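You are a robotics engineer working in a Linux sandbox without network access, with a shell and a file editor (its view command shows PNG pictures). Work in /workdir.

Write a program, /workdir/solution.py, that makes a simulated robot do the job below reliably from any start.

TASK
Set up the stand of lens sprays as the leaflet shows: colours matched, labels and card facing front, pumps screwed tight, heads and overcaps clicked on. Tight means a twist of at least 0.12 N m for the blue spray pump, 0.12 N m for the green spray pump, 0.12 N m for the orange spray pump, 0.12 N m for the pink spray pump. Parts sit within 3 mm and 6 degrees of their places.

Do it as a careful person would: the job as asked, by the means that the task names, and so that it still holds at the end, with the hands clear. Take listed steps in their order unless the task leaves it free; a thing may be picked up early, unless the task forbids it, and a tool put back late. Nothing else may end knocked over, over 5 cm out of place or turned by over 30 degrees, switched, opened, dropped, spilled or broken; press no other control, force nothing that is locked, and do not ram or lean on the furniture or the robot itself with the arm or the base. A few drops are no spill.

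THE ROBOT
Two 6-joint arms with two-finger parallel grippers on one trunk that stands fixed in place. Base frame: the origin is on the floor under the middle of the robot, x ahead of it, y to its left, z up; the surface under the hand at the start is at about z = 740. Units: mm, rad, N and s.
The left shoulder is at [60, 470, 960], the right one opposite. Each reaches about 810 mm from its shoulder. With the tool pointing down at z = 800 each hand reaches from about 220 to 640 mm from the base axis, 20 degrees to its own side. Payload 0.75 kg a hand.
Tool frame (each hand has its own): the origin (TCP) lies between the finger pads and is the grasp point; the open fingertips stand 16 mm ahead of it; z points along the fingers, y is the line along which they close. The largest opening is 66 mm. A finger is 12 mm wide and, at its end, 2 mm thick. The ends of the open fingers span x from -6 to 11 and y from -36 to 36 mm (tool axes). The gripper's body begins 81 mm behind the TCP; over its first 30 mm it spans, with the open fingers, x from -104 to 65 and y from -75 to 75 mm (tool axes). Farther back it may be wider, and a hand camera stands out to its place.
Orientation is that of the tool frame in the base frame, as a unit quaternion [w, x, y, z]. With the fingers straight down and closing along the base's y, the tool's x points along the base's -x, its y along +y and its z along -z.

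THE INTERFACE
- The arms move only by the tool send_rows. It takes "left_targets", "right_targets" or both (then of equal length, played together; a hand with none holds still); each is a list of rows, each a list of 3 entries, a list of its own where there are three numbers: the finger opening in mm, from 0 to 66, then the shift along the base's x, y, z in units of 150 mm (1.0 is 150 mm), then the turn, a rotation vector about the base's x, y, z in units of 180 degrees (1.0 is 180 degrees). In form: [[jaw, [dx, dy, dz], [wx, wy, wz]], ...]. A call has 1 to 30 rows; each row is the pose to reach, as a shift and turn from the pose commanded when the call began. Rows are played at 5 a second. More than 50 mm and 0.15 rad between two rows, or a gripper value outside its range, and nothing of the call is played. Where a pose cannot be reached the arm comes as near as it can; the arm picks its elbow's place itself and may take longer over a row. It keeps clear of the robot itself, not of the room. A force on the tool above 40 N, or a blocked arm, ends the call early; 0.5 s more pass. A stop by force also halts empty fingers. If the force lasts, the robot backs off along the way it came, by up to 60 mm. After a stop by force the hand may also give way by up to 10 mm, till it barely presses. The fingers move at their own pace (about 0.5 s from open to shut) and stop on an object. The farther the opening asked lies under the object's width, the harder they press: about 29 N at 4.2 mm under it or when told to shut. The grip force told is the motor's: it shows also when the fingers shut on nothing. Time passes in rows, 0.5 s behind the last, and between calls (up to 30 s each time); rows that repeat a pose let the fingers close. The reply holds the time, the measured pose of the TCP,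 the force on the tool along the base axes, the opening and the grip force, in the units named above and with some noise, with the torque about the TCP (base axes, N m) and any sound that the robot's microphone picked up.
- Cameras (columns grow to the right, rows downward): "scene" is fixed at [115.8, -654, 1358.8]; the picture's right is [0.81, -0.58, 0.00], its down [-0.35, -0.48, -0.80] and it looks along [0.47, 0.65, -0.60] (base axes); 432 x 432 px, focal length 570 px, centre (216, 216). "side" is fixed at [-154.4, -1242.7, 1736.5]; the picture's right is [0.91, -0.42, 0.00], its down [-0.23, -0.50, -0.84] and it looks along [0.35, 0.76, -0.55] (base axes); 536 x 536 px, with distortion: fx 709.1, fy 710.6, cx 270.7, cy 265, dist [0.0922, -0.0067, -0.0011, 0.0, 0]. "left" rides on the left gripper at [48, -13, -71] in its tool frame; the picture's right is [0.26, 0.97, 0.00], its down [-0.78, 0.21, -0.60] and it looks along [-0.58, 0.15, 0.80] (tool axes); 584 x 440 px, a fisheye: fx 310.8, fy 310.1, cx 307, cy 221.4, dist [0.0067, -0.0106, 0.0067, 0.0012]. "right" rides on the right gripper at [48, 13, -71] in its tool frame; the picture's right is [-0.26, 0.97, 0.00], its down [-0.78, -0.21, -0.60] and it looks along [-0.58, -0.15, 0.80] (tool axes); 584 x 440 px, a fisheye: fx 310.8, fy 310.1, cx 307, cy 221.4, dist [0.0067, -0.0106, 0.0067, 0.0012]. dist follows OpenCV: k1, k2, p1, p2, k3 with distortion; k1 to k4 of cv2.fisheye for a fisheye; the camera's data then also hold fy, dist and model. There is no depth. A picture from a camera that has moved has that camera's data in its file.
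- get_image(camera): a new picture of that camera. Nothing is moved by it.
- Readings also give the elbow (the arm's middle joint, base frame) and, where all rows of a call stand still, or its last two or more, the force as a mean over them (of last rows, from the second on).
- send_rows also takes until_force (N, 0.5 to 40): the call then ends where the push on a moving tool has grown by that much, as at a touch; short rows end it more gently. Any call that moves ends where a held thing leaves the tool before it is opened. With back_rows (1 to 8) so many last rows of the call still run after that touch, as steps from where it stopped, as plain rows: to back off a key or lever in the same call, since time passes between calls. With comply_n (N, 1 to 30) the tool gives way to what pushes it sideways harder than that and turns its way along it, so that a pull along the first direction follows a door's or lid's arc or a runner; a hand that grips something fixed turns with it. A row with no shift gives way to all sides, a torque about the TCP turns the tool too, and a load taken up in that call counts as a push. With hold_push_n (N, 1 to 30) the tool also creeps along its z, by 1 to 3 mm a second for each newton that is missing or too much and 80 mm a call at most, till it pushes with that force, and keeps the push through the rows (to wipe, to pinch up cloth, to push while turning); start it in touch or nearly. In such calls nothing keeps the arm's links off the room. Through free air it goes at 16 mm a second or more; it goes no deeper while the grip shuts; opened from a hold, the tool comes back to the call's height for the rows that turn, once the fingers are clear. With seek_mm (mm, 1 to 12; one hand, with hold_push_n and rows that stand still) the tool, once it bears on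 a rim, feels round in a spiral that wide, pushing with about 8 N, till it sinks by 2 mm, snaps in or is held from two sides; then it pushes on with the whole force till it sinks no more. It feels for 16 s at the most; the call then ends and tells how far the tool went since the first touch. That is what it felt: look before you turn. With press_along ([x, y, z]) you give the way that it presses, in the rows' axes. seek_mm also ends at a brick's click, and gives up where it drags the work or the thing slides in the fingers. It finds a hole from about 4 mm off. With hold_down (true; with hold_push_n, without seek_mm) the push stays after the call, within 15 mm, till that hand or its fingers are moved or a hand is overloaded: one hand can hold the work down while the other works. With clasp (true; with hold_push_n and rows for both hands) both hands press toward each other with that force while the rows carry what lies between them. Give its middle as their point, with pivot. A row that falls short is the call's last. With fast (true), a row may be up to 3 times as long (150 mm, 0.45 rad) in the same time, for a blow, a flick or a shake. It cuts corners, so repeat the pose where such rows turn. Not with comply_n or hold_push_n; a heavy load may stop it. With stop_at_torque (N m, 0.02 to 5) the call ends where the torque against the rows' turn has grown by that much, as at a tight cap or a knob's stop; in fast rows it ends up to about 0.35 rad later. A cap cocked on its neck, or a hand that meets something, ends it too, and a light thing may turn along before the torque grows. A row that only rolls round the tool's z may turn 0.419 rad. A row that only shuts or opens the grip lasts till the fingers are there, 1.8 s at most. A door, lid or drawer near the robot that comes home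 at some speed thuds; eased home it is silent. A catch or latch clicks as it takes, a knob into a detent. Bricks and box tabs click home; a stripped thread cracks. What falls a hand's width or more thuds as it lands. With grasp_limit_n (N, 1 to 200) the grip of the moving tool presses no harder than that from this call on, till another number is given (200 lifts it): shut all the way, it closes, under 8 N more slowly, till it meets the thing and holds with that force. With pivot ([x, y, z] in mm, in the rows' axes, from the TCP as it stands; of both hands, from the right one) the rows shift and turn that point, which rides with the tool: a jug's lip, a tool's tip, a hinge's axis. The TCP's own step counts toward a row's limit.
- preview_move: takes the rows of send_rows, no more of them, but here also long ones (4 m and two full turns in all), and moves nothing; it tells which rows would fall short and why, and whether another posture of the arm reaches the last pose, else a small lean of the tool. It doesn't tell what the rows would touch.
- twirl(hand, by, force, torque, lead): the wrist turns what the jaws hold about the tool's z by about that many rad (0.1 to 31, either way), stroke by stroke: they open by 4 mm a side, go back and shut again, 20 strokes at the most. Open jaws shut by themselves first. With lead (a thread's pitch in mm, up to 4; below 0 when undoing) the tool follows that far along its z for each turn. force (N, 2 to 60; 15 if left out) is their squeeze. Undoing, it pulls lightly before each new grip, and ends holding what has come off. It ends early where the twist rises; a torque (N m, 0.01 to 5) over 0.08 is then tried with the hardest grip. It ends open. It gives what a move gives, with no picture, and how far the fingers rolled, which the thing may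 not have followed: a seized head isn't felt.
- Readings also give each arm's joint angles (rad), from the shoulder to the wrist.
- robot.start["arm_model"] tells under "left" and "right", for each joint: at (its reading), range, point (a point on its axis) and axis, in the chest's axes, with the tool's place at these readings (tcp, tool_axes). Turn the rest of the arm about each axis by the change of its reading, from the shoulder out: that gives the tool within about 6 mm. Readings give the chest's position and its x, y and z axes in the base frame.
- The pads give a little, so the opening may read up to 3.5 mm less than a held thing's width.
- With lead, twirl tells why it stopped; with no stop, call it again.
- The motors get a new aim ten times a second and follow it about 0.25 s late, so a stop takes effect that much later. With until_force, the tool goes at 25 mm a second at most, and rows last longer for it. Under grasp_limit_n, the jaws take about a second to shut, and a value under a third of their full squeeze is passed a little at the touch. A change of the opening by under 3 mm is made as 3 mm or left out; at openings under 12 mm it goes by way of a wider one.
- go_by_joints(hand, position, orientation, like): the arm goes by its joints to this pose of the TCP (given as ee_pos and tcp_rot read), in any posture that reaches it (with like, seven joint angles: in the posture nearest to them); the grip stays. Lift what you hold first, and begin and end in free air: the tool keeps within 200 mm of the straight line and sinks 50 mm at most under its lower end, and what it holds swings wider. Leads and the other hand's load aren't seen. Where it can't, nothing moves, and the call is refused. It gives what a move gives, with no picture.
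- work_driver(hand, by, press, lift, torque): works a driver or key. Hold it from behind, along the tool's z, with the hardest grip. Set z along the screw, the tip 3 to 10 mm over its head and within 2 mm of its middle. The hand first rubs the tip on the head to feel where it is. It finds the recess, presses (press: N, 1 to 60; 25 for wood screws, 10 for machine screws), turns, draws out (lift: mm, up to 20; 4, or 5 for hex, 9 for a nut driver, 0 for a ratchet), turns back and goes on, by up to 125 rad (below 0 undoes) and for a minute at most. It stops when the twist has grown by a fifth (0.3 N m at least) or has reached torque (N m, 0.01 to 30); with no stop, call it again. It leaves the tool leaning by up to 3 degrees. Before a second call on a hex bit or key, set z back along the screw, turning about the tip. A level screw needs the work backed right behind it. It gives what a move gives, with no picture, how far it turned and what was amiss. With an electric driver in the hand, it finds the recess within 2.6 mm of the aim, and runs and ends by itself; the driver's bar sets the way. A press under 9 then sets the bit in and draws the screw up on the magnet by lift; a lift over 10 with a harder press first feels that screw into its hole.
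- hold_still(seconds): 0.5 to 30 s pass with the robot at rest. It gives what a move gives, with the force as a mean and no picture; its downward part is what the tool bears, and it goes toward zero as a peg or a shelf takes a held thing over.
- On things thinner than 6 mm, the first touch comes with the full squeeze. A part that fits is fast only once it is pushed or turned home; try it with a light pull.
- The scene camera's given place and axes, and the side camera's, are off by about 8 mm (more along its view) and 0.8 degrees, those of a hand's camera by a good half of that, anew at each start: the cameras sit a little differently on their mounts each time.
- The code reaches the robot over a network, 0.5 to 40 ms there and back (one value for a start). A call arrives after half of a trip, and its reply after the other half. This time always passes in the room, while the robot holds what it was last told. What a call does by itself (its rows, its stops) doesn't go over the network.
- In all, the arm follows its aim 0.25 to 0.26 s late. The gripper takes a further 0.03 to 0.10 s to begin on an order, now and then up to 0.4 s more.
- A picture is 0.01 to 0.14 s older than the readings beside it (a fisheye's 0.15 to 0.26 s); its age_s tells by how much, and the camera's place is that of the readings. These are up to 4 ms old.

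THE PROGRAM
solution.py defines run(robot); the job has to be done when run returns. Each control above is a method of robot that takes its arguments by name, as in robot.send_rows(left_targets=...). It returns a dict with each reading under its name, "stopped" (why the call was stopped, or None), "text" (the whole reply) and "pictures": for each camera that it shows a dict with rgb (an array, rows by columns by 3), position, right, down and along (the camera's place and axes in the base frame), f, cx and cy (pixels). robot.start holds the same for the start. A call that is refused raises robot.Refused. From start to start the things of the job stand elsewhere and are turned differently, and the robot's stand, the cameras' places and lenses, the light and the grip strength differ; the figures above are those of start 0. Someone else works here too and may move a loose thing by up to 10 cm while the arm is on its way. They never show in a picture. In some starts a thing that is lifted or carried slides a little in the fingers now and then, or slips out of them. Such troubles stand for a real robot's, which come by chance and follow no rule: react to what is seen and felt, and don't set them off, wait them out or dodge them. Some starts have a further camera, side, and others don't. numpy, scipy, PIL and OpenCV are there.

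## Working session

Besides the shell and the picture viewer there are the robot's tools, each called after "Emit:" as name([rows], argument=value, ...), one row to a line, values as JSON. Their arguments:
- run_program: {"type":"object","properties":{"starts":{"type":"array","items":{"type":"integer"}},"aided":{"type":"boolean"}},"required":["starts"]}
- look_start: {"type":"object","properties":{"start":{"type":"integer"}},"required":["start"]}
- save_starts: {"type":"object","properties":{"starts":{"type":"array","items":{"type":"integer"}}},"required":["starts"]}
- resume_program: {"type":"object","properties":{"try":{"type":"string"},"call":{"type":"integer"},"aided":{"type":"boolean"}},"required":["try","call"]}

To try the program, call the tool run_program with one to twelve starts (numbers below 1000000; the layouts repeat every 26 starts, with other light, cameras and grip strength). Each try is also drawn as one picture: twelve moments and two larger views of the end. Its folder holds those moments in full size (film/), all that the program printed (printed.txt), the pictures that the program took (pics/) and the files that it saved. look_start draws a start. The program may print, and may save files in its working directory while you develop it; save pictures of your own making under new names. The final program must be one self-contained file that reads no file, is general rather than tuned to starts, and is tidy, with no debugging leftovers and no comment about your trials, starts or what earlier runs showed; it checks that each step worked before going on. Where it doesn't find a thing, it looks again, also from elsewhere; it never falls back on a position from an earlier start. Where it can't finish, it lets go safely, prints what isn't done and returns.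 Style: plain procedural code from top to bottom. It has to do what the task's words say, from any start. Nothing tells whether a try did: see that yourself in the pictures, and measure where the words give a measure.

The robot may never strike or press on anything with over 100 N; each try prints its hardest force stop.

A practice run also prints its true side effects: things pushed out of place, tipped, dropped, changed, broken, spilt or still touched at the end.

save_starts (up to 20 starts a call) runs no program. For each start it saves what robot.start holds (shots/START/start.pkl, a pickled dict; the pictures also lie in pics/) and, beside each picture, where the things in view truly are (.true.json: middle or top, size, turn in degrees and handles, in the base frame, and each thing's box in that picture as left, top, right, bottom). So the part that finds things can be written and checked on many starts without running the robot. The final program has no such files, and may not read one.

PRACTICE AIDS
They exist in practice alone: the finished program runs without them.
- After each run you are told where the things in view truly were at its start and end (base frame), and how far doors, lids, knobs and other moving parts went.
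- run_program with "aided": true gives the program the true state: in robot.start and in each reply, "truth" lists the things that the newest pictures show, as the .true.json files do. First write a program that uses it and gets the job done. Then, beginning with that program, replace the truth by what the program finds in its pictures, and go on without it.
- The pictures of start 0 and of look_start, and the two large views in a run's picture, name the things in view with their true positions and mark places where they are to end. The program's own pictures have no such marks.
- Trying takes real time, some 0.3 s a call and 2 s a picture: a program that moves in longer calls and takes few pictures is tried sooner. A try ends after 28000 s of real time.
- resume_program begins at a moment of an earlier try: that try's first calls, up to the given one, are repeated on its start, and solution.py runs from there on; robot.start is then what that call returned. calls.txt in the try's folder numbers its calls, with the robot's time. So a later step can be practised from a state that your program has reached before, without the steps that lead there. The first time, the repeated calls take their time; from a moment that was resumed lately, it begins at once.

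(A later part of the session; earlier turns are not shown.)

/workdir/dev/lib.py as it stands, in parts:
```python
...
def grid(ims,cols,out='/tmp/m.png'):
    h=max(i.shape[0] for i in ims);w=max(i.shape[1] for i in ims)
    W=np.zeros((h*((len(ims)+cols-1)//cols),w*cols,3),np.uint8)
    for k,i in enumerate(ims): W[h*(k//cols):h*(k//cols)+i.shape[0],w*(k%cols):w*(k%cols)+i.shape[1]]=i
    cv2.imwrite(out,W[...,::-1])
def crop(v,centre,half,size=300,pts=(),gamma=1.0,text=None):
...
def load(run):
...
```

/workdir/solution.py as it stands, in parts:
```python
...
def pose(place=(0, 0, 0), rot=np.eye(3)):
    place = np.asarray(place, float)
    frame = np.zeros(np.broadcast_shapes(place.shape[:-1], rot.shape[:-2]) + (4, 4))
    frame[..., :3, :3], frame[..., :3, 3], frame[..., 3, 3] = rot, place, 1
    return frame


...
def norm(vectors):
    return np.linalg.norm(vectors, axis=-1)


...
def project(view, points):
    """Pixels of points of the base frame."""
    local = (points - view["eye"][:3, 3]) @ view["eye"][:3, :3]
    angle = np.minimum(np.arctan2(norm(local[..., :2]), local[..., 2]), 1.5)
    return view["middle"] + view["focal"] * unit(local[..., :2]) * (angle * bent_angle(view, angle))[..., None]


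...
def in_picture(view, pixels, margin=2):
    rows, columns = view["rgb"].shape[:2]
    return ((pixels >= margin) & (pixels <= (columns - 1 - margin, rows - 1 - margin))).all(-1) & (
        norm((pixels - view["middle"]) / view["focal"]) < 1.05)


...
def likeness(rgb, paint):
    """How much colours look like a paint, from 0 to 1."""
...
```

Emit:
run_program(starts=[235,237,238,241,242,245,246,247,250,253,256,259])

```text
start 235: the program ran to its end; ended at 2759 s after 2252 calls; force stops 0; side effects: none; picture: runs/039_start235/film.png
truly, at the start (base frame, mm): blue atomiser bottle middle [379.0, -32.0, 786.0], turned 36.0 degrees; green atomiser bottle middle [542.0, 234.0, 786.0], turned 116.0 degrees; orange atomiser bottle middle [311.0, 5.0, 786.0], turned -18.0 degrees; pink atomiser bottle middle [642.0, 106.0, 777.0], turned 152.0 degrees; header card middle [590.0, 130.0, 835.0], turned -90.0 degrees; blue spray pump middle [588.0, -165.0, 795.0], turned -90.0 degrees; blue spray head middle [443.0, -285.0, 756.0], turned -90.0 degrees; blue overcap middle [385.0, -235.0, 760.0], turned 149.0 degrees; green spray pump middle [588.0, -285.0, 795.0], turned -90.0 degrees; green spray head middle [486.0, -295.0, 756.0], turned 112.0 degrees; green overcap middle [323.0, -220.0, 762.0], turned -90.0 degrees; orange spray pump middle [588.0, -105.0, 795.0], turned -90.0 degrees; orange spray head middle [443.0, -220.0, 756.0], turned -90.0 degrees; orange overcap middle [383.0, -285.0, 762.0], turned -90.0 degrees; pink spray pump middle [588.0, -225.0, 795.0], turned -90.0 degrees; pink spray head middle [503.0, -220.0, 756.0], turned -90.0 degrees
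truly, at the end (base frame, mm): blue atomiser bottle middle [459.0, 64.0, 796.0], turned -89.0 degrees; green atomiser bottle middle [460.0, 5.0, 796.0], turned -89.0 degrees; orange atomiser bottle middle [461.0, -55.0, 796.0], turned -88.0 degrees; pink atomiser bottle middle [462.0, -115.0, 796.0], turned -89.0 degrees; header card middle [507.0, -25.0, 844.0], turned -89.0 degrees; blue spray pump middle [459.0, 64.0, 811.0], turned -29.0 degrees; blue spray head middle [459.0, 64.0, 851.0], turned -88.0 degrees; blue overcap middle [459.0, 64.0, 850.0], turned 49.0 degrees; green spray pump middle [460.0, 5.0, 811.0], turned 45.0 degrees; green spray head middle [460.0, 5.0, 851.0], turned -89.0 degrees; green overcap middle [460.0, 5.0, 850.0], turned -13.0 degrees; orange spray pump middle [461.0, -55.0, 811.0], turned -14.0 degrees; orange spray head middle [461.0, -55.0, 851.0], turned -91.0 degrees; orange overcap middle [461.0, -55.0, 850.0], turned -1.0 degrees; pink spray pump middle [462.0, -115.0, 811.0], turned -90.0 degrees; pink spray head middle [462.0, -115.0, 851.0], turned -91.0 degrees
The stand is set up.

start 237: the program ran to its end; ended at 2812 s after 2281 calls; force stops 0; side effects: none; picture: runs/039_start237/film.png
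truly, at the start (base frame, mm): blue atomiser bottle middle [361.0, 198.0, 786.0], turned 106.0 degrees; green atomiser bottle middle [435.0, 195.0, 786.0], turned -2.0 degrees; orange atomiser bottle middle [290.0, -2.0, 786.0], turned 96.0 degrees; pink atomiser bottle middle [641.0, 158.0, 777.0], turned 77.0 degrees; header card middle [590.0, 130.0, 835.0], turned -90.0 degrees; blue spray pump middle [588.0, -165.0, 795.0], turned -90.0 degrees; blue spray head middle [443.0, -285.0, 756.0], turned -90.0 degrees; blue overcap middle [383.0, -220.0, 762.0], turned -90.0 degrees; green spray pump middle [588.0, -285.0, 795.0], turned -90.0 degrees; green spray head middle [511.0, -272.0, 756.0], turned -154.0 degrees; green overcap middle [339.0, -215.0, 760.0], turned 101.0 degrees; orange spray pump middle [588.0, -105.0, 795.0], turned -90.0 degrees; orange spray head middle [443.0, -220.0, 756.0], turned -90.0 degrees; orange overcap middle [383.0, -285.0, 762.0], turned -90.0 degrees; pink spray pump middle [588.0, -225.0, 795.0], turned -90.0 degrees; pink spray head middle [503.0, -220.0, 756.0], turned -90.0 degrees
truly, at the end (base frame, mm): blue atomiser bottle middle [461.0, 60.0, 796.0], turned -90.0 degrees; green atomiser bottle middle [461.0, 0.0, 796.0], turned -90.0 degrees; orange atomiser bottle middle [461.0, -60.0, 796.0], turned -90.0 degrees; pink atomiser bottle middle [461.0, -120.0, 796.0], turned -90.0 degrees; header card middle [506.0, -31.0, 844.0], turned -90.0 degrees; blue spray pump middle [461.0, 60.0, 811.0], turned -28.0 degrees; blue spray head middle [461.0, 60.0, 851.0], turned -91.0 degrees; blue overcap middle [461.0, 60.0, 850.0], turned 159.0 degrees; green spray pump middle [461.0, 0.0, 811.0], turned -65.0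 degrees; green spray head middle [461.0, 0.0, 851.0], turned -90.0 degrees; green overcap middle [461.0, 0.0, 850.0], turned -177.0 degrees; orange spray pump middle [461.0, -60.0, 811.0], turned -13.0 degrees; orange spray head middle [461.0, -60.0, 851.0], turned -91.0 degrees; orange overcap middle [461.0, -60.0, 850.0], turned -7.0 degrees; pink spray pump middle [461.0, -120.0, 811.0], turned -92.0 degrees; pink spray head middle [461.0, -120.0, 851.0], turned -93.0 degrees
The stand is set up.

start 238: the program ran to its end; ended at 2648 s after 2150 calls; force stops 0; side effects: none; picture: runs/039_start238/film.png
truly, at the start (base frame, mm): blue atomiser bottle middle [288.0, 264.0, 786.0], turned -132.0 degrees; green atomiser bottle middle [310.0, 110.0, 786.0], turned -25.0 degrees; orange atomiser bottle middle [363.0, 18.0, 786.0], turned 39.0 degrees; pink atomiser bottle middle [377.0, 82.0, 786.0], turned 62.0 degrees; header card middle [590.0, 230.0, 835.0], turned -90.0 degrees; blue spray pump middle [588.0, -65.0, 795.0], turned -90.0 degrees; blue spray head middle [443.0, -185.0, 756.0], turned -90.0 degrees; blue overcap middle [383.0, -120.0, 762.0], turned -90.0 degrees; green spray pump middle [588.0, -185.0, 795.0], turned -90.0 degrees; green spray head middle [503.0, -185.0, 756.0], turned -90.0 degrees; green overcap middle [323.0, -120.0, 762.0], turned -90.0 degrees; orange spray pump middle [588.0, -5.0, 795.0], turned -90.0 degrees; orange spray head middle [443.0, -120.0, 756.0], turned -90.0 degrees; orange overcap middle [380.0, -202.0, 760.0], turned -152.0 degrees; pink spray pump middle [588.0, -125.0, 795.0], turned -90.0 degrees; pink spray head middle [503.0, -120.0, 756.0], turned -90.0 degrees
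truly, at the end (base frame, mm): blue atomiser bottle middle [472.0, 157.0, 796.0], turned -92.0 degrees; green atomiser bottle middle [469.0, 97.0, 796.0], turned -93.0 degrees; orange atomiser bottle middle [467.0, 37.0, 796.0], turned -93.0 degrees; pink atomiser bottle middle [463.0, -23.0, 796.0], turned -92.0 degrees; header card middle [515.0, 65.0, 844.0], turned -93.0 degrees; blue spray pump middle [472.0, 157.0, 811.0], turned -32.0 degrees; blue spray head middle [472.0, 157.0, 851.0], turned -91.0 degrees; blue overcap middle [472.0, 157.0, 850.0], turned -36.0 degrees; green spray pump middle [469.0, 97.0, 811.0], turned -19.0 degrees; green spray head middle [469.0, 97.0, 851.0], turned -93.0 degrees; green overcap middle [469.0, 97.0, 850.0], turned -46.0 degrees; orange spray pump middle [467.0, 37.0, 811.0], turned -63.0 degrees; orange spray head middle [467.0, 37.0, 851.0], turned -94.0 degrees; orange overcap middle [467.0, 37.0, 850.0], turned -180.0 degrees; pink spray pump middle [463.0, -23.0, 811.0], turned -93.0 degrees; pink spray head middle [463.0, -23.0, 851.0], turned -92.0 degrees
The stand is set up.

start 241: the program ran to its end; ended at 2940 s after 2312 calls; force stops 0; side effects: none; picture: runs/039_start241/film.png
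truly, at the start (base frame, mm): blue atomiser bottle middle [389.0, -44.0, 786.0], turned 58.0 degrees; green atomiser bottle middle [707.0, 187.0, 777.0], turned 95.0 degrees; orange atomiser bottle middle [330.0, 87.0, 786.0], turned 115.0 degrees; pink atomiser bottle middle [420.0, 28.0, 786.0], turned 162.0 degrees; header card middle [640.0, 180.0, 835.0], turned -90.0 degrees; blue spray pump middle [638.0, -115.0, 795.0], turned -90.0 degrees; blue spray head middle [493.0, -235.0, 756.0], turned -90.0 degrees; blue overcap middle [433.0, -170.0, 762.0], turned -90.0 degrees; green spray pump middle [638.0, -235.0, 795.0], turned -90.0 degrees; green spray head middle [553.0, -235.0, 756.0], turned -90.0 degrees; green overcap middle [373.0, -170.0, 762.0], turned -90.0 degrees; orange spray pump middle [638.0, -55.0, 795.0], turned -90.0 degrees; orange spray head middle [493.0, -170.0, 756.0], turned -90.0 degrees; orange overcap middle [439.0, -248.0, 760.0], turned -171.0 degrees; pink spray pump middle [638.0, -175.0, 795.0], turned -90.0 degrees; pink spray head middle [553.0, -170.0, 756.0], turned -90.0 degrees
truly, at the end (base frame, mm): blue atomiser bottle middle [509.0, 110.0, 796.0], turned -90.0 degrees; green atomiser bottle middle [509.0, 50.0, 796.0], turned -89.0 degrees; orange atomiser bottle middle [510.0, -9.0, 796.0], turned -89.0 degrees; pink atomiser bottle middle [510.0, -69.0, 796.0], turned -90.0 degrees; header card middle [552.0, 21.0, 844.0], turned -90.0 degrees; blue spray pump middle [509.0, 110.0, 811.0], turned -45.0 degrees; blue spray head middle [509.0, 110.0, 851.0], turned -90.0 degrees; blue overcap middle [509.0, 110.0, 850.0], turned -46.0 degrees; green spray pump middle [509.0, 50.0, 811.0], turned -44.0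 degrees; green spray head middle [509.0, 50.0, 851.0], turned -88.0 degrees; green overcap middle [509.0, 50.0, 850.0], turned -146.0 degrees; orange spray pump middle [510.0, -9.0, 811.0], turned -44.0 degrees; orange spray head middle [510.0, -9.0, 851.0], turned -90.0 degrees; orange overcap middle [510.0, -9.0, 850.0], turned 171.0 degrees; pink spray pump middle [510.0, -69.0, 811.0], turned -28.0 degrees; pink spray head middle [510.0, -69.0, 851.0], turned -88.0 degrees
The stand is set up.

start 242: the program ran to its end; ended at 2568 s after 2126 calls; force stops 0; side effects: none; picture: runs/039_start242/film.png
truly, at the start (base frame, mm): blue atomiser bottle middle [501.0, 273.0, 786.0], turned -47.0 degrees; green atomiser bottle middle [342.0, 10.0, 786.0], turned 56.0 degrees; orange atomiser bottle middle [313.0, -102.0, 786.0], turned -5.0 degrees; pink atomiser bottle middle [372.0, 205.0, 786.0], turned -30.0 degrees; header card middle [590.0, 180.0, 835.0], turned -90.0 degrees; blue spray pump middle [588.0, -115.0, 795.0], turned -90.0 degrees; blue spray head middle [443.0, -235.0, 756.0], turned -90.0 degrees; blue overcap middle [396.0, -166.0, 760.0], turned -163.0 degrees; green spray pump middle [588.0, -235.0, 795.0], turned -90.0 degrees; green spray head middle [503.0, -235.0, 756.0], turned -90.0 degrees; green overcap middle [329.0, -180.0, 760.0], turned 147.0 degrees; orange spray pump middle [588.0, -55.0, 795.0], turned -90.0 degrees; orange spray head middle [443.0, -170.0, 756.0], turned -90.0 degrees; orange overcap middle [383.0, -235.0, 762.0], turned -90.0 degrees; pink spray pump middle [588.0, -175.0, 795.0], turned -90.0 degrees; pink spray head middle [503.0, -170.0, 756.0], turned -90.0 degrees
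truly, at the end (base frame, mm): blue atomiser bottle middle [462.0, 111.0, 796.0], turned -91.0 degrees; green atomiser bottle middle [461.0, 51.0, 796.0], turned -91.0 degrees; orange atomiser bottle middle [461.0, -9.0, 796.0], turned -89.0 degrees; pink atomiser bottle middle [461.0, -69.0, 796.0], turned -90.0 degrees; header card middle [509.0, 20.0, 844.0], turned -90.0 degrees; blue spray pump middle [462.0, 111.0, 811.0], turned -31.0 degrees; blue spray head middle [462.0, 111.0, 851.0], turned -92.0 degrees; blue overcap middle [462.0, 111.0, 850.0], turned -156.0 degrees; green spray pump middle [461.0, 51.0, 811.0], turned -15.0 degrees; green spray head middle [461.0, 51.0, 851.0], turned -90.0 degrees; green overcap middle [461.0, 51.0, 850.0], turned 155.0 degrees; orange spray pump middle [461.0, -9.0, 811.0], turned -57.0 degrees; orange spray head middle [461.0, -9.0, 851.0], turned -88.0 degrees; orange overcap middle [461.0, -9.0, 850.0], turned 25.0 degrees; pink spray pump middle [461.0, -69.0, 811.0], turned -77.0 degrees; pink spray head middle [461.0, -69.0, 851.0], turned -91.0 degrees
The stand is set up.

start 245: the program ran to its end; ended at 2899 s after 2400 calls; force stops 0; side effects: none; picture: runs/039_start245/film.png
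truly, at the start (base frame, mm): blue atomiser bottle middle [294.0, 121.0, 786.0], turned -160.0 degrees; green atomiser bottle middle [461.0, 290.0, 786.0], turned -91.0 degrees; orange atomiser bottle middle [388.0, 23.0, 786.0], turned 94.0 degrees; pink atomiser bottle middle [683.0, 174.0, 777.0], turned 164.0 degrees; header card middle [590.0, 230.0, 835.0], turned -90.0 degrees; blue spray pump middle [588.0, -65.0, 795.0], turned -90.0 degrees; blue spray head middle [443.0, -185.0, 756.0], turned -90.0 degrees; blue overcap middle [383.0, -120.0, 762.0], turned -90.0 degrees; green spray pump middle [588.0, -185.0, 795.0], turned -90.0 degrees; green spray head middle [503.0, -185.0, 756.0], turned -90.0 degrees; green overcap middle [323.0, -120.0, 762.0], turned -90.0 degrees; orange spray pump middle [588.0, -5.0, 795.0], turned -90.0 degrees; orange spray head middle [443.0, -120.0, 756.0], turned -90.0 degrees; orange overcap middle [383.0, -185.0, 762.0], turned -90.0 degrees; pink spray pump middle [588.0, -125.0, 795.0], turned -90.0 degrees; pink spray head middle [503.0, -120.0, 756.0], turned -90.0 degrees
truly, at the end (base frame, mm): blue atomiser bottle middle [461.0, 161.0, 796.0], turned -90.0 degrees; green atomiser bottle middle [461.0, 100.0, 796.0], turned -90.0 degrees; orange atomiser bottle middle [462.0, 40.0, 796.0], turned -89.0 degrees; pink atomiser bottle middle [462.0, -20.0, 796.0], turned -90.0 degrees; header card middle [509.0, 71.0, 844.0], turned -90.0 degrees; blue spray pump middle [461.0, 161.0, 811.0], turned -43.0 degrees; blue spray head middle [461.0, 161.0, 851.0], turned -88.0 degrees; blue overcap middle [461.0, 161.0, 850.0], turned -35.0 degrees; green spray pump middle [461.0, 100.0, 811.0], turned -29.0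 degrees; green spray head middle [461.0, 100.0, 851.0], turned -88.0 degrees; green overcap middle [461.0, 100.0, 850.0], turned -59.0 degrees; orange spray pump middle [462.0, 40.0, 811.0], turned -72.0 degrees; orange spray head middle [462.0, 40.0, 851.0], turned -88.0 degrees; orange overcap middle [462.0, 40.0, 850.0], turned 160.0 degrees; pink spray pump middle [462.0, -20.0, 811.0], turned -27.0 degrees; pink spray head middle [462.0, -20.0, 851.0], turned -88.0 degrees
The stand is set up.

start 246: the program ran to its end; ended at 2729 s after 2253 calls; force stops 0; side effects: none; picture: runs/039_start246/film.png
truly, at the start (base frame, mm): blue atomiser bottle middle [372.0, -72.0, 786.0], turned 179.0 degrees; green atomiser bottle middle [581.0, 177.0, 786.0], turned 175.0 degrees; orange atomiser bottle middle [397.0, -151.0, 786.0], turned 174.0 degrees; pink atomiser bottle middle [357.0, 36.0, 786.0], turned 4.0 degrees; header card middle [640.0, 80.0, 835.0], turned -90.0 degrees; blue spray pump middle [638.0, -215.0, 795.0], turned -90.0 degrees; blue spray head middle [493.0, -335.0, 756.0], turned -90.0 degrees; blue overcap middle [433.0, -270.0, 762.0], turned -90.0 degrees; green spray pump middle [638.0, -335.0, 795.0], turned -90.0 degrees; green spray head middle [553.0, -335.0, 756.0], turned -90.0 degrees; green overcap middle [373.0, -270.0, 762.0], turned -90.0 degrees; orange spray pump middle [638.0, -155.0, 795.0], turned -90.0 degrees; orange spray head middle [487.0, -256.0, 756.0], turned -102.0 degrees; orange overcap middle [433.0, -335.0, 762.0], turned -90.0 degrees; pink spray pump middle [638.0, -275.0, 795.0], turned -90.0 degrees; pink spray head middle [553.0, -270.0, 756.0], turned -90.0 degrees
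truly, at the end (base frame, mm): blue atomiser bottle middle [514.0, 17.0, 796.0], turned -90.0 degrees; green atomiser bottle middle [514.0, -43.0, 796.0], turned -89.0 degrees; orange atomiser bottle middle [515.0, -104.0, 796.0], turned -90.0 degrees; pink atomiser bottle middle [516.0, -164.0, 796.0], turned -90.0 degrees; header card middle [557.0, -74.0, 844.0], turned -89.0 degrees; blue spray pump middle [514.0, 17.0, 811.0], turned -74.0 degrees; blue spray head middle [514.0, 17.0, 852.0], turned -85.0 degrees; blue overcap middle [514.0, 17.0, 850.0], turned 161.0 degrees; green spray pump middle [514.0, -43.0, 811.0], turned 0.0 degrees; green spray head middle [514.0, -43.0, 851.0], turned -89.0 degrees; green overcap middle [514.0, -43.0, 850.0], turned 24.0 degrees; orange spray pump middle [515.0, -104.0, 811.0], turned -77.0 degrees; orange spray head middle [515.0, -104.0, 851.0], turned -91.0 degrees; orange overcap middle [515.0, -104.0, 850.0], turned -29.0 degrees; pink spray pump middle [516.0, -164.0, 811.0], turned -76.0 degrees; pink spray head middle [516.0, -164.0, 852.0], turned -89.0 degrees
The stand is set up.

start 247: the program ran to its end; ended at 2658 s after 2119 calls; force stops 0; side effects: none; picture: runs/039_start247/film.png
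truly, at the start (base frame, mm): blue atomiser bottle middle [299.0, 286.0, 786.0], turned -143.0 degrees; green atomiser bottle middle [392.0, 344.0, 786.0], turned 158.0 degrees; orange atomiser bottle middle [436.0, 279.0, 786.0], turned -8.0 degrees; pink atomiser bottle middle [390.0, 109.0, 786.0], turned 9.0 degrees; header card middle [590.0, 230.0, 835.0], turned -90.0 degrees; blue spray pump middle [588.0, -65.0, 795.0], turned -90.0 degrees; blue spray head middle [443.0, -185.0, 756.0], turned -90.0 degrees; blue overcap middle [374.0, -103.0, 760.0], turned 51.0 degrees; green spray pump middle [588.0, -185.0, 795.0], turned -90.0 degrees; green spray head middle [503.0, -185.0, 756.0], turned -90.0 degrees; green overcap middle [323.0, -120.0, 762.0], turned -90.0 degrees; orange spray pump middle [588.0, -5.0, 795.0], turned -90.0 degrees; orange spray head middle [443.0, -120.0, 756.0], turned -90.0 degrees; orange overcap middle [371.0, -199.0, 760.0], turned 80.0 degrees; pink spray pump middle [588.0, -125.0, 795.0], turned -90.0 degrees; pink spray head middle [503.0, -120.0, 756.0], turned -90.0 degrees
truly, at the end (base frame, mm): blue atomiser bottle middle [466.0, 157.0, 796.0], turned -93.0 degrees; green atomiser bottle middle [463.0, 98.0, 796.0], turned -93.0 degrees; orange atomiser bottle middle [461.0, 38.0, 796.0], turned -92.0 degrees; pink atomiser bottle middle [458.0, -22.0, 796.0], turned -91.0 degrees; header card middle [506.0, 66.0, 844.0], turned -92.0 degrees; blue spray pump middle [466.0, 157.0, 811.0], turned -32.0 degrees; blue spray head middle [466.0, 157.0, 851.0], turned -92.0 degrees; blue overcap middle [466.0, 157.0, 850.0], turned 53.0 degrees; green spray pump middle [463.0, 98.0, 811.0], turned -38.0 degrees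; green spray head middle [463.0, 98.0, 851.0], turned -91.0 degrees; green overcap middle [463.0, 98.0, 850.0], turned -53.0 degrees; orange spray pump middle [461.0, 38.0, 811.0], turned -32.0 degrees; orange spray head middle [461.0, 38.0, 851.0], turned -92.0 degrees; orange overcap middle [461.0, 38.0, 850.0], turned -171.0 degrees; pink spray pump middle [458.0, -22.0, 811.0], turned -93.0 degrees; pink spray head middle [458.0, -22.0, 851.0], turned -91.0 degrees
pink head: the pink head is not where it was
The stand is set up.

start 250: the program ran to its end; ended at 2594 s after 2117 calls; force stops 0; side effects: none; picture: runs/039_start250/film.png
truly, at the start (base frame, mm): blue atomiser bottle middle [428.0, 356.0, 786.0], turned -97.0 degrees; green atomiser bottle middle [308.0, 226.0, 786.0], turned 118.0 degrees; orange atomiser bottle middle [433.0, 291.0, 786.0], turned -29.0 degrees; pink atomiser bottle middle [390.0, 103.0, 786.0], turned -55.0 degrees; header card middle [590.0, 230.0, 835.0], turned -90.0 degrees; blue spray pump middle [588.0, -65.0, 795.0], turned -90.0 degrees; blue spray head middle [426.0, -177.0, 756.0], turned 147.0 degrees; blue overcap middle [387.0, -105.0, 760.0], turned 158.0 degrees; green spray pump middle [588.0, -185.0, 795.0], turned -90.0 degrees; green spray head middle [487.0, -177.0, 756.0], turned 144.0 degrees; green overcap middle [306.0, -121.0, 760.0], turned -106.0 degrees; orange spray pump middle [588.0, -5.0, 795.0], turned -90.0 degrees; orange spray head middle [443.0, -120.0, 756.0], turned -90.0 degrees; orange overcap middle [383.0, -185.0, 762.0], turned -90.0 degrees; pink spray pump middle [588.0, -125.0, 795.0], turned -90.0 degrees; pink spray head middle [503.0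, -120.0, 756.0], turned -90.0 degrees
truly, at the end (base frame, mm): blue atomiser bottle middle [466.0, 157.0, 796.0], turned -91.0 degrees; green atomiser bottle middle [464.0, 98.0, 796.0], turned -91.0 degrees; orange atomiser bottle middle [464.0, 38.0, 796.0], turned -91.0 degrees; pink atomiser bottle middle [463.0, -23.0, 796.0], turned -90.0 degrees; header card middle [511.0, 67.0, 844.0], turned -91.0 degrees; blue spray pump middle [466.0, 157.0, 811.0], turned -45.0 degrees; blue spray head middle [466.0, 157.0, 851.0], turned -89.0 degrees; blue overcap middle [466.0, 157.0, 850.0], turned 61.0 degrees; green spray pump middle [464.0, 98.0, 811.0], turned -30.0 degrees; green spray head middle [464.0, 97.0, 851.0], turned -87.0 degrees; green overcap middle [464.0, 98.0, 850.0], turned 46.0 degrees; orange spray pump middle [464.0, 38.0, 811.0], turned -60.0 degrees; orange spray head middle [464.0, 38.0, 851.0], turned -93.0 degrees; orange overcap middle [464.0, 38.0, 850.0], turned 159.0 degrees; pink spray pump middle [463.0, -23.0, 811.0], turned -45.0 degrees; pink spray head middle [463.0, -23.0, 851.0], turned -90.0 degrees
blue head: the blue head is not where it was
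The stand is set up.

start 253: the program ran to its end; ended at 2900 s after 2381 calls; force stops 0; side effects: none; picture: runs/039_start253/film.png
truly, at the start (base frame, mm): blue atomiser bottle middle [475.0, 158.0, 786.0], turned -158.0 degrees; green atomiser bottle middle [539.0, 194.0, 786.0], turned -101.0 degrees; orange atomiser bottle middle [400.0, 45.0, 786.0], turned -60.0 degrees; pink atomiser bottle middle [436.0, -44.0, 786.0], turned -57.0 degrees; header card middle [690.0, 130.0, 835.0], turned -90.0 degrees; blue spray pump middle [688.0, -165.0, 795.0], turned -90.0 degrees; blue spray head middle [543.0, -285.0, 756.0], turned -90.0 degrees; blue overcap middle [483.0, -220.0, 762.0], turned -90.0 degrees; green spray pump middle [688.0, -285.0, 795.0], turned -90.0 degrees; green spray head middle [603.0, -285.0, 756.0], turned -90.0 degrees; green overcap middle [423.0, -220.0, 762.0], turned -90.0 degrees; orange spray pump middle [688.0, -105.0, 795.0], turned -90.0 degrees; orange spray head middle [543.0, -220.0, 756.0], turned -90.0 degrees; orange overcap middle [483.0, -285.0, 762.0], turned -90.0 degrees; pink spray pump middle [688.0, -225.0, 795.0], turned -90.0 degrees; pink spray head middle [586.0, -216.0, 756.0], turned 56.0 degrees
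truly, at the end (base frame, mm): blue atomiser bottle middle [569.0, 63.0, 796.0], turned -91.0 degrees; green atomiser bottle middle [568.0, 4.0, 796.0], turned -90.0 degrees; orange atomiser bottle middle [567.0, -57.0, 796.0], turned -91.0 degrees; pink atomiser bottle middle [567.0, -116.0, 796.0], turned -92.0 degrees; header card middle [615.0, -27.0, 844.0], turned -91.0 degrees; blue spray pump middle [569.0, 63.0, 811.0], turned -35.0 degrees; blue spray head middle [569.0, 63.0, 851.0], turned -93.0 degrees; blue overcap middle [569.0, 63.0, 850.0], turned -133.0 degrees; green spray pump middle [568.0, 4.0, 811.0], turned -44.0 degrees; green spray head middle [568.0, 4.0, 851.0], turned -88.0 degrees; green overcap middle [568.0, 4.0, 850.0], turned -132.0 degrees; orange spray pump middle [567.0, -57.0, 811.0], turned -59.0 degrees; orange spray head middle [567.0, -57.0, 851.0], turned -91.0 degrees; orange overcap middle [567.0, -57.0, 850.0], turned -20.0 degrees; pink spray pump middle [567.0, -116.0, 811.0], turned -76.0 degrees; pink spray head middle [567.0, -116.0, 851.0], turned -91.0 degrees
blue cap: the blue cap is not seen in its place
The stand is set up.

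start 256: the program ran to its end; ended at 2652 s after 2185 calls; force stops 1, the hardest at 40 N; side effects: none; picture: runs/039_start256/film.png
truly, at the start (base frame, mm): blue atomiser bottle middle [517.0, 298.0, 786.0], turned -155.0 degrees; green atomiser bottle middle [356.0, 103.0, 786.0], turned -37.0 degrees; orange atomiser bottle middle [675.0, 150.0, 777.0], turned -92.0 degrees; pink atomiser bottle middle [291.0, 74.0, 786.0], turned -39.0 degrees; header card middle [590.0, 180.0, 835.0], turned -90.0 degrees; blue spray pump middle [588.0, -115.0, 795.0], turned -90.0 degrees; blue spray head middle [443.0, -223.0, 756.0], turned 153.0 degrees; blue overcap middle [383.0, -170.0, 762.0], turned -90.0 degrees; green spray pump middle [588.0, -235.0, 795.0], turned -90.0 degrees; green spray head middle [503.0, -235.0, 756.0], turned -90.0 degrees; green overcap middle [323.0, -170.0, 762.0], turned -90.0 degrees; orange spray pump middle [588.0, -55.0, 795.0], turned -90.0 degrees; orange spray head middle [443.0, -170.0, 756.0], turned -90.0 degrees; orange overcap middle [383.0, -235.0, 762.0], turned -90.0 degrees; pink spray pump middle [588.0, -175.0, 795.0], turned -90.0 degrees; pink spray head middle [503.0, -170.0, 756.0], turned -90.0 degrees
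truly, at the end (base frame, mm): blue atomiser bottle middle [472.0, 107.0, 796.0], turned -93.0 degrees; green atomiser bottle middle [470.0, 47.0, 796.0], turned -92.0 degrees; orange atomiser bottle middle [467.0, -13.0, 796.0], turned -93.0 degrees; pink atomiser bottle middle [463.0, -73.0, 796.0], turned -93.0 degrees; header card middle [513.0, 15.0, 844.0], turned -93.0 degrees; blue spray pump middle [472.0, 107.0, 811.0], turned -32.0 degrees; blue spray head middle [472.0, 107.0, 851.0], turned -91.0 degrees; blue overcap middle [472.0, 107.0, 850.0], turned -168.0 degrees; green spray pump middle [470.0, 47.0, 811.0], turned -17.0 degrees; green spray head middle [470.0, 47.0, 851.0], turned -91.0 degrees; green overcap middle [470.0, 47.0, 850.0], turned 33.0 degrees; orange spray pump middle [467.0, -13.0, 811.0], turned -77.0 degrees; orange spray head middle [467.0, -13.0, 851.0], turned -91.0 degrees; orange overcap middle [467.0, -13.0, 850.0], turned 11.0 degrees; pink spray pump middle [463.0, -73.0, 811.0], turned -92.0 degrees; pink spray head middle [463.0, -73.0, 851.0], turned -91.0 degrees
pink cap: the right arm was stopped: stopped in row 3 (right hand): the force on the tool passed its limit at 40 N (the readings are from after the stop); the commanded pose is now the measured one
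The stand is set up.

start 259: the program ran to its end; ended at 2596 s after 2171 calls; force stops 0; side effects: none; picture: runs/039_start259/film.png
truly, at the start (base frame, mm): blue atomiser bottle middle [448.0, 90.0, 786.0], turned 87.0 degrees; green atomiser bottle middle [594.0, 126.0, 786.0], turned -48.0 degrees; orange atomiser bottle middle [332.0, 61.0, 786.0], turned -154.0 degrees; pink atomiser bottle middle [437.0, 203.0, 786.0], turned -79.0 degrees; header card middle [640.0, 80.0, 835.0], turned -90.0 degrees; blue spray pump middle [638.0, -215.0, 795.0], turned -90.0 degrees; blue spray head middle [493.0, -335.0, 756.0], turned -90.0 degrees; blue overcap middle [433.0, -270.0, 762.0], turned -90.0 degrees; green spray pump middle [638.0, -335.0, 795.0], turned -90.0 degrees; green spray head middle [553.0, -335.0, 756.0], turned -90.0 degrees; green overcap middle [373.0, -270.0, 762.0], turned -90.0 degrees; orange spray pump middle [638.0, -155.0, 795.0], turned -90.0 degrees; orange spray head middle [473.0, -285.0, 756.0], turned -78.0 degrees; orange overcap middle [429.0, -326.0, 760.0], turned -65.0 degrees; pink spray pump middle [638.0, -275.0, 795.0], turned -90.0 degrees; pink spray head middle [553.0, -270.0, 756.0], turned -90.0 degrees
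truly, at the end (base frame, mm): blue atomiser bottle middle [512.0, 8.0, 796.0], turned -90.0 degrees; green atomiser bottle middle [512.0, -52.0, 796.0], turned -90.0 degrees; orange atomiser bottle middle [512.0, -111.0, 796.0], turned -91.0 degrees; pink atomiser bottle middle [512.0, -171.0, 796.0], turned -90.0 degrees; header card middle [559.0, -82.0, 844.0], turned -90.0 degrees; blue spray pump middle [512.0, 8.0, 811.0], turned -45.0 degrees; blue spray head middle [512.0, 8.0, 851.0], turned -89.0 degrees; blue overcap middle [512.0, 8.0, 850.0], turned 159.0 degrees; green spray pump middle [512.0, -52.0, 811.0], turned -61.0 degrees; green spray head middle [512.0, -52.0, 851.0], turned -87.0 degrees; green overcap middle [512.0, -52.0, 850.0], turned 12.0 degrees; orange spray pump middle [512.0, -111.0, 811.0], turned -92.0 degrees; orange spray head middle [512.0, -111.0, 851.0], turned -95.0 degrees; orange overcap middle [512.0, -111.0, 850.0], turned 166.0 degrees; pink spray pump middle [512.0, -171.0, 811.0], turned -91.0 degrees; pink spray head middle [512.0, -171.0, 851.0], turned -92.0 degrees
The stand is set up.
```

```bash
cd /workdir && cmp solution.py dev/solution_039.py && ls runs/039_start256/film | head -20 && cat > dev/pk.py <<'E'
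exec(open('/workdir/dev/lib.py').read())
import json,os
P={235:(462,-115),237:(461,-120),238:(463,-23),241:(510,-69),242:(461,-69),245:(462,-20),246:(516,-164),247:(458,-22),250:(463,-23),253:(567,-116),256:(463,-73),259:(512,-171)}
ims=[]
for s,(x,y) in P.items():
    pics=sorted([f for f in glob.glob(f'/workdir/runs/039_start{s}/pics/*.png') if not os.path.basename(f).startswith('000_')],key=lambda f:int(os.path.basename(f).split('_')[0]))
    best=None
    for k,f in enumerate(pics[-32:]):
        p=json.load(open(f[:-3]+'json')); l,_,r=np.linalg.svd(np.array([p['right'],p['down'],p['along']]).T)
        v=dict(rgb=np.ascontiguousarray(cv2.imread(f)[...,::-1]),eye=pose(p['position'],l@r),focal=np.array([p['f'],p['fy']]),middle=np.array([p['cx'],p['cy']]),dist=np.array(p['dist']))
        c=np.array([x,y+25,835.]); px=project(v,c); d=norm(c-v['eye'][:3,3])
        if not in_picture(v,px,35): continue
        im=crop(v,px,75*310/d,320,gamma=.8,text=f'{s} {os.path.basename(f)} ({32-k} from end)')
        m=min(likeness(im,'pink').mean(),.08)/.08+k/40-d/600
        if best is None or m>best[0]: best=(m,im)
    ims.append(best[1] if best else np.zeros((320,320,3),np.uint8))
grid(ims,4)
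E
python3 dev/pk.py
```

```text
00_0s.png
01_48s.png
02_166s.png
03_258s.png
04_398s.png
05_609s.png
06_932s.png
07_1151s.png
08_1420s.png
09_1747s.png
10_2381s.png
11_2652s.png
```

View /tmp/m.png

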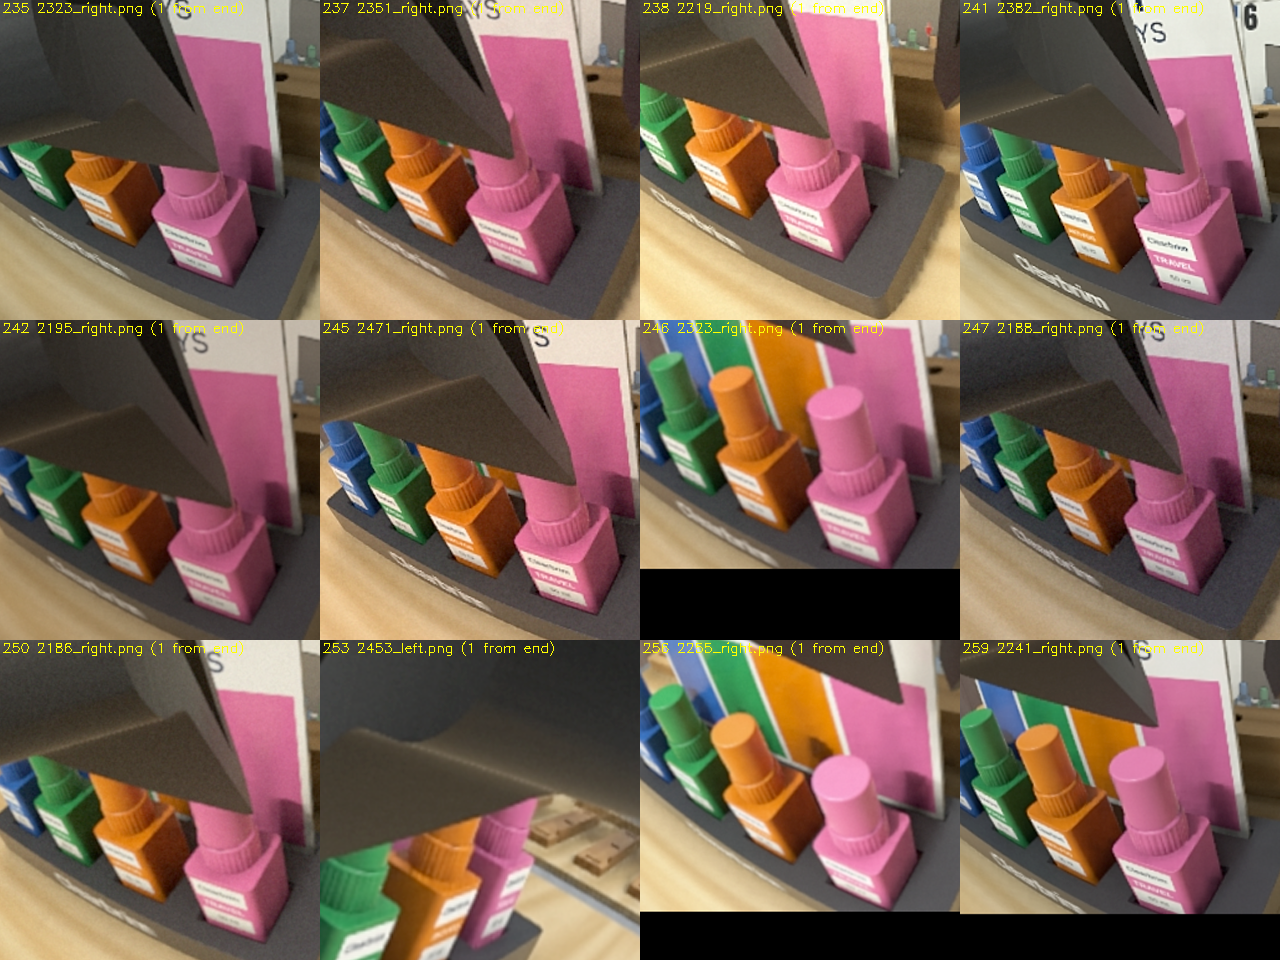

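View /workdir/runs/039_start256/film.png

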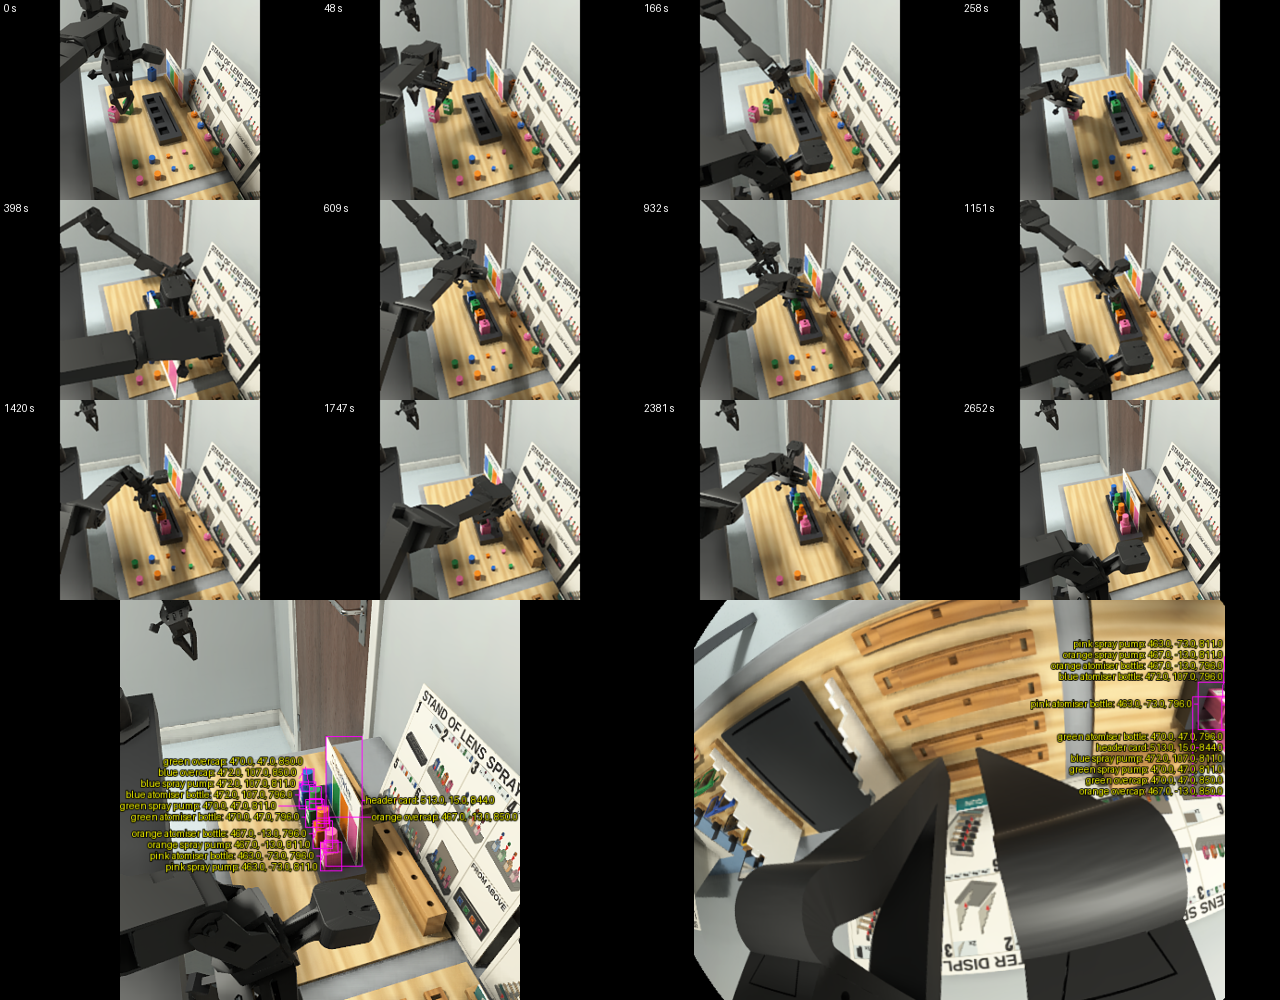

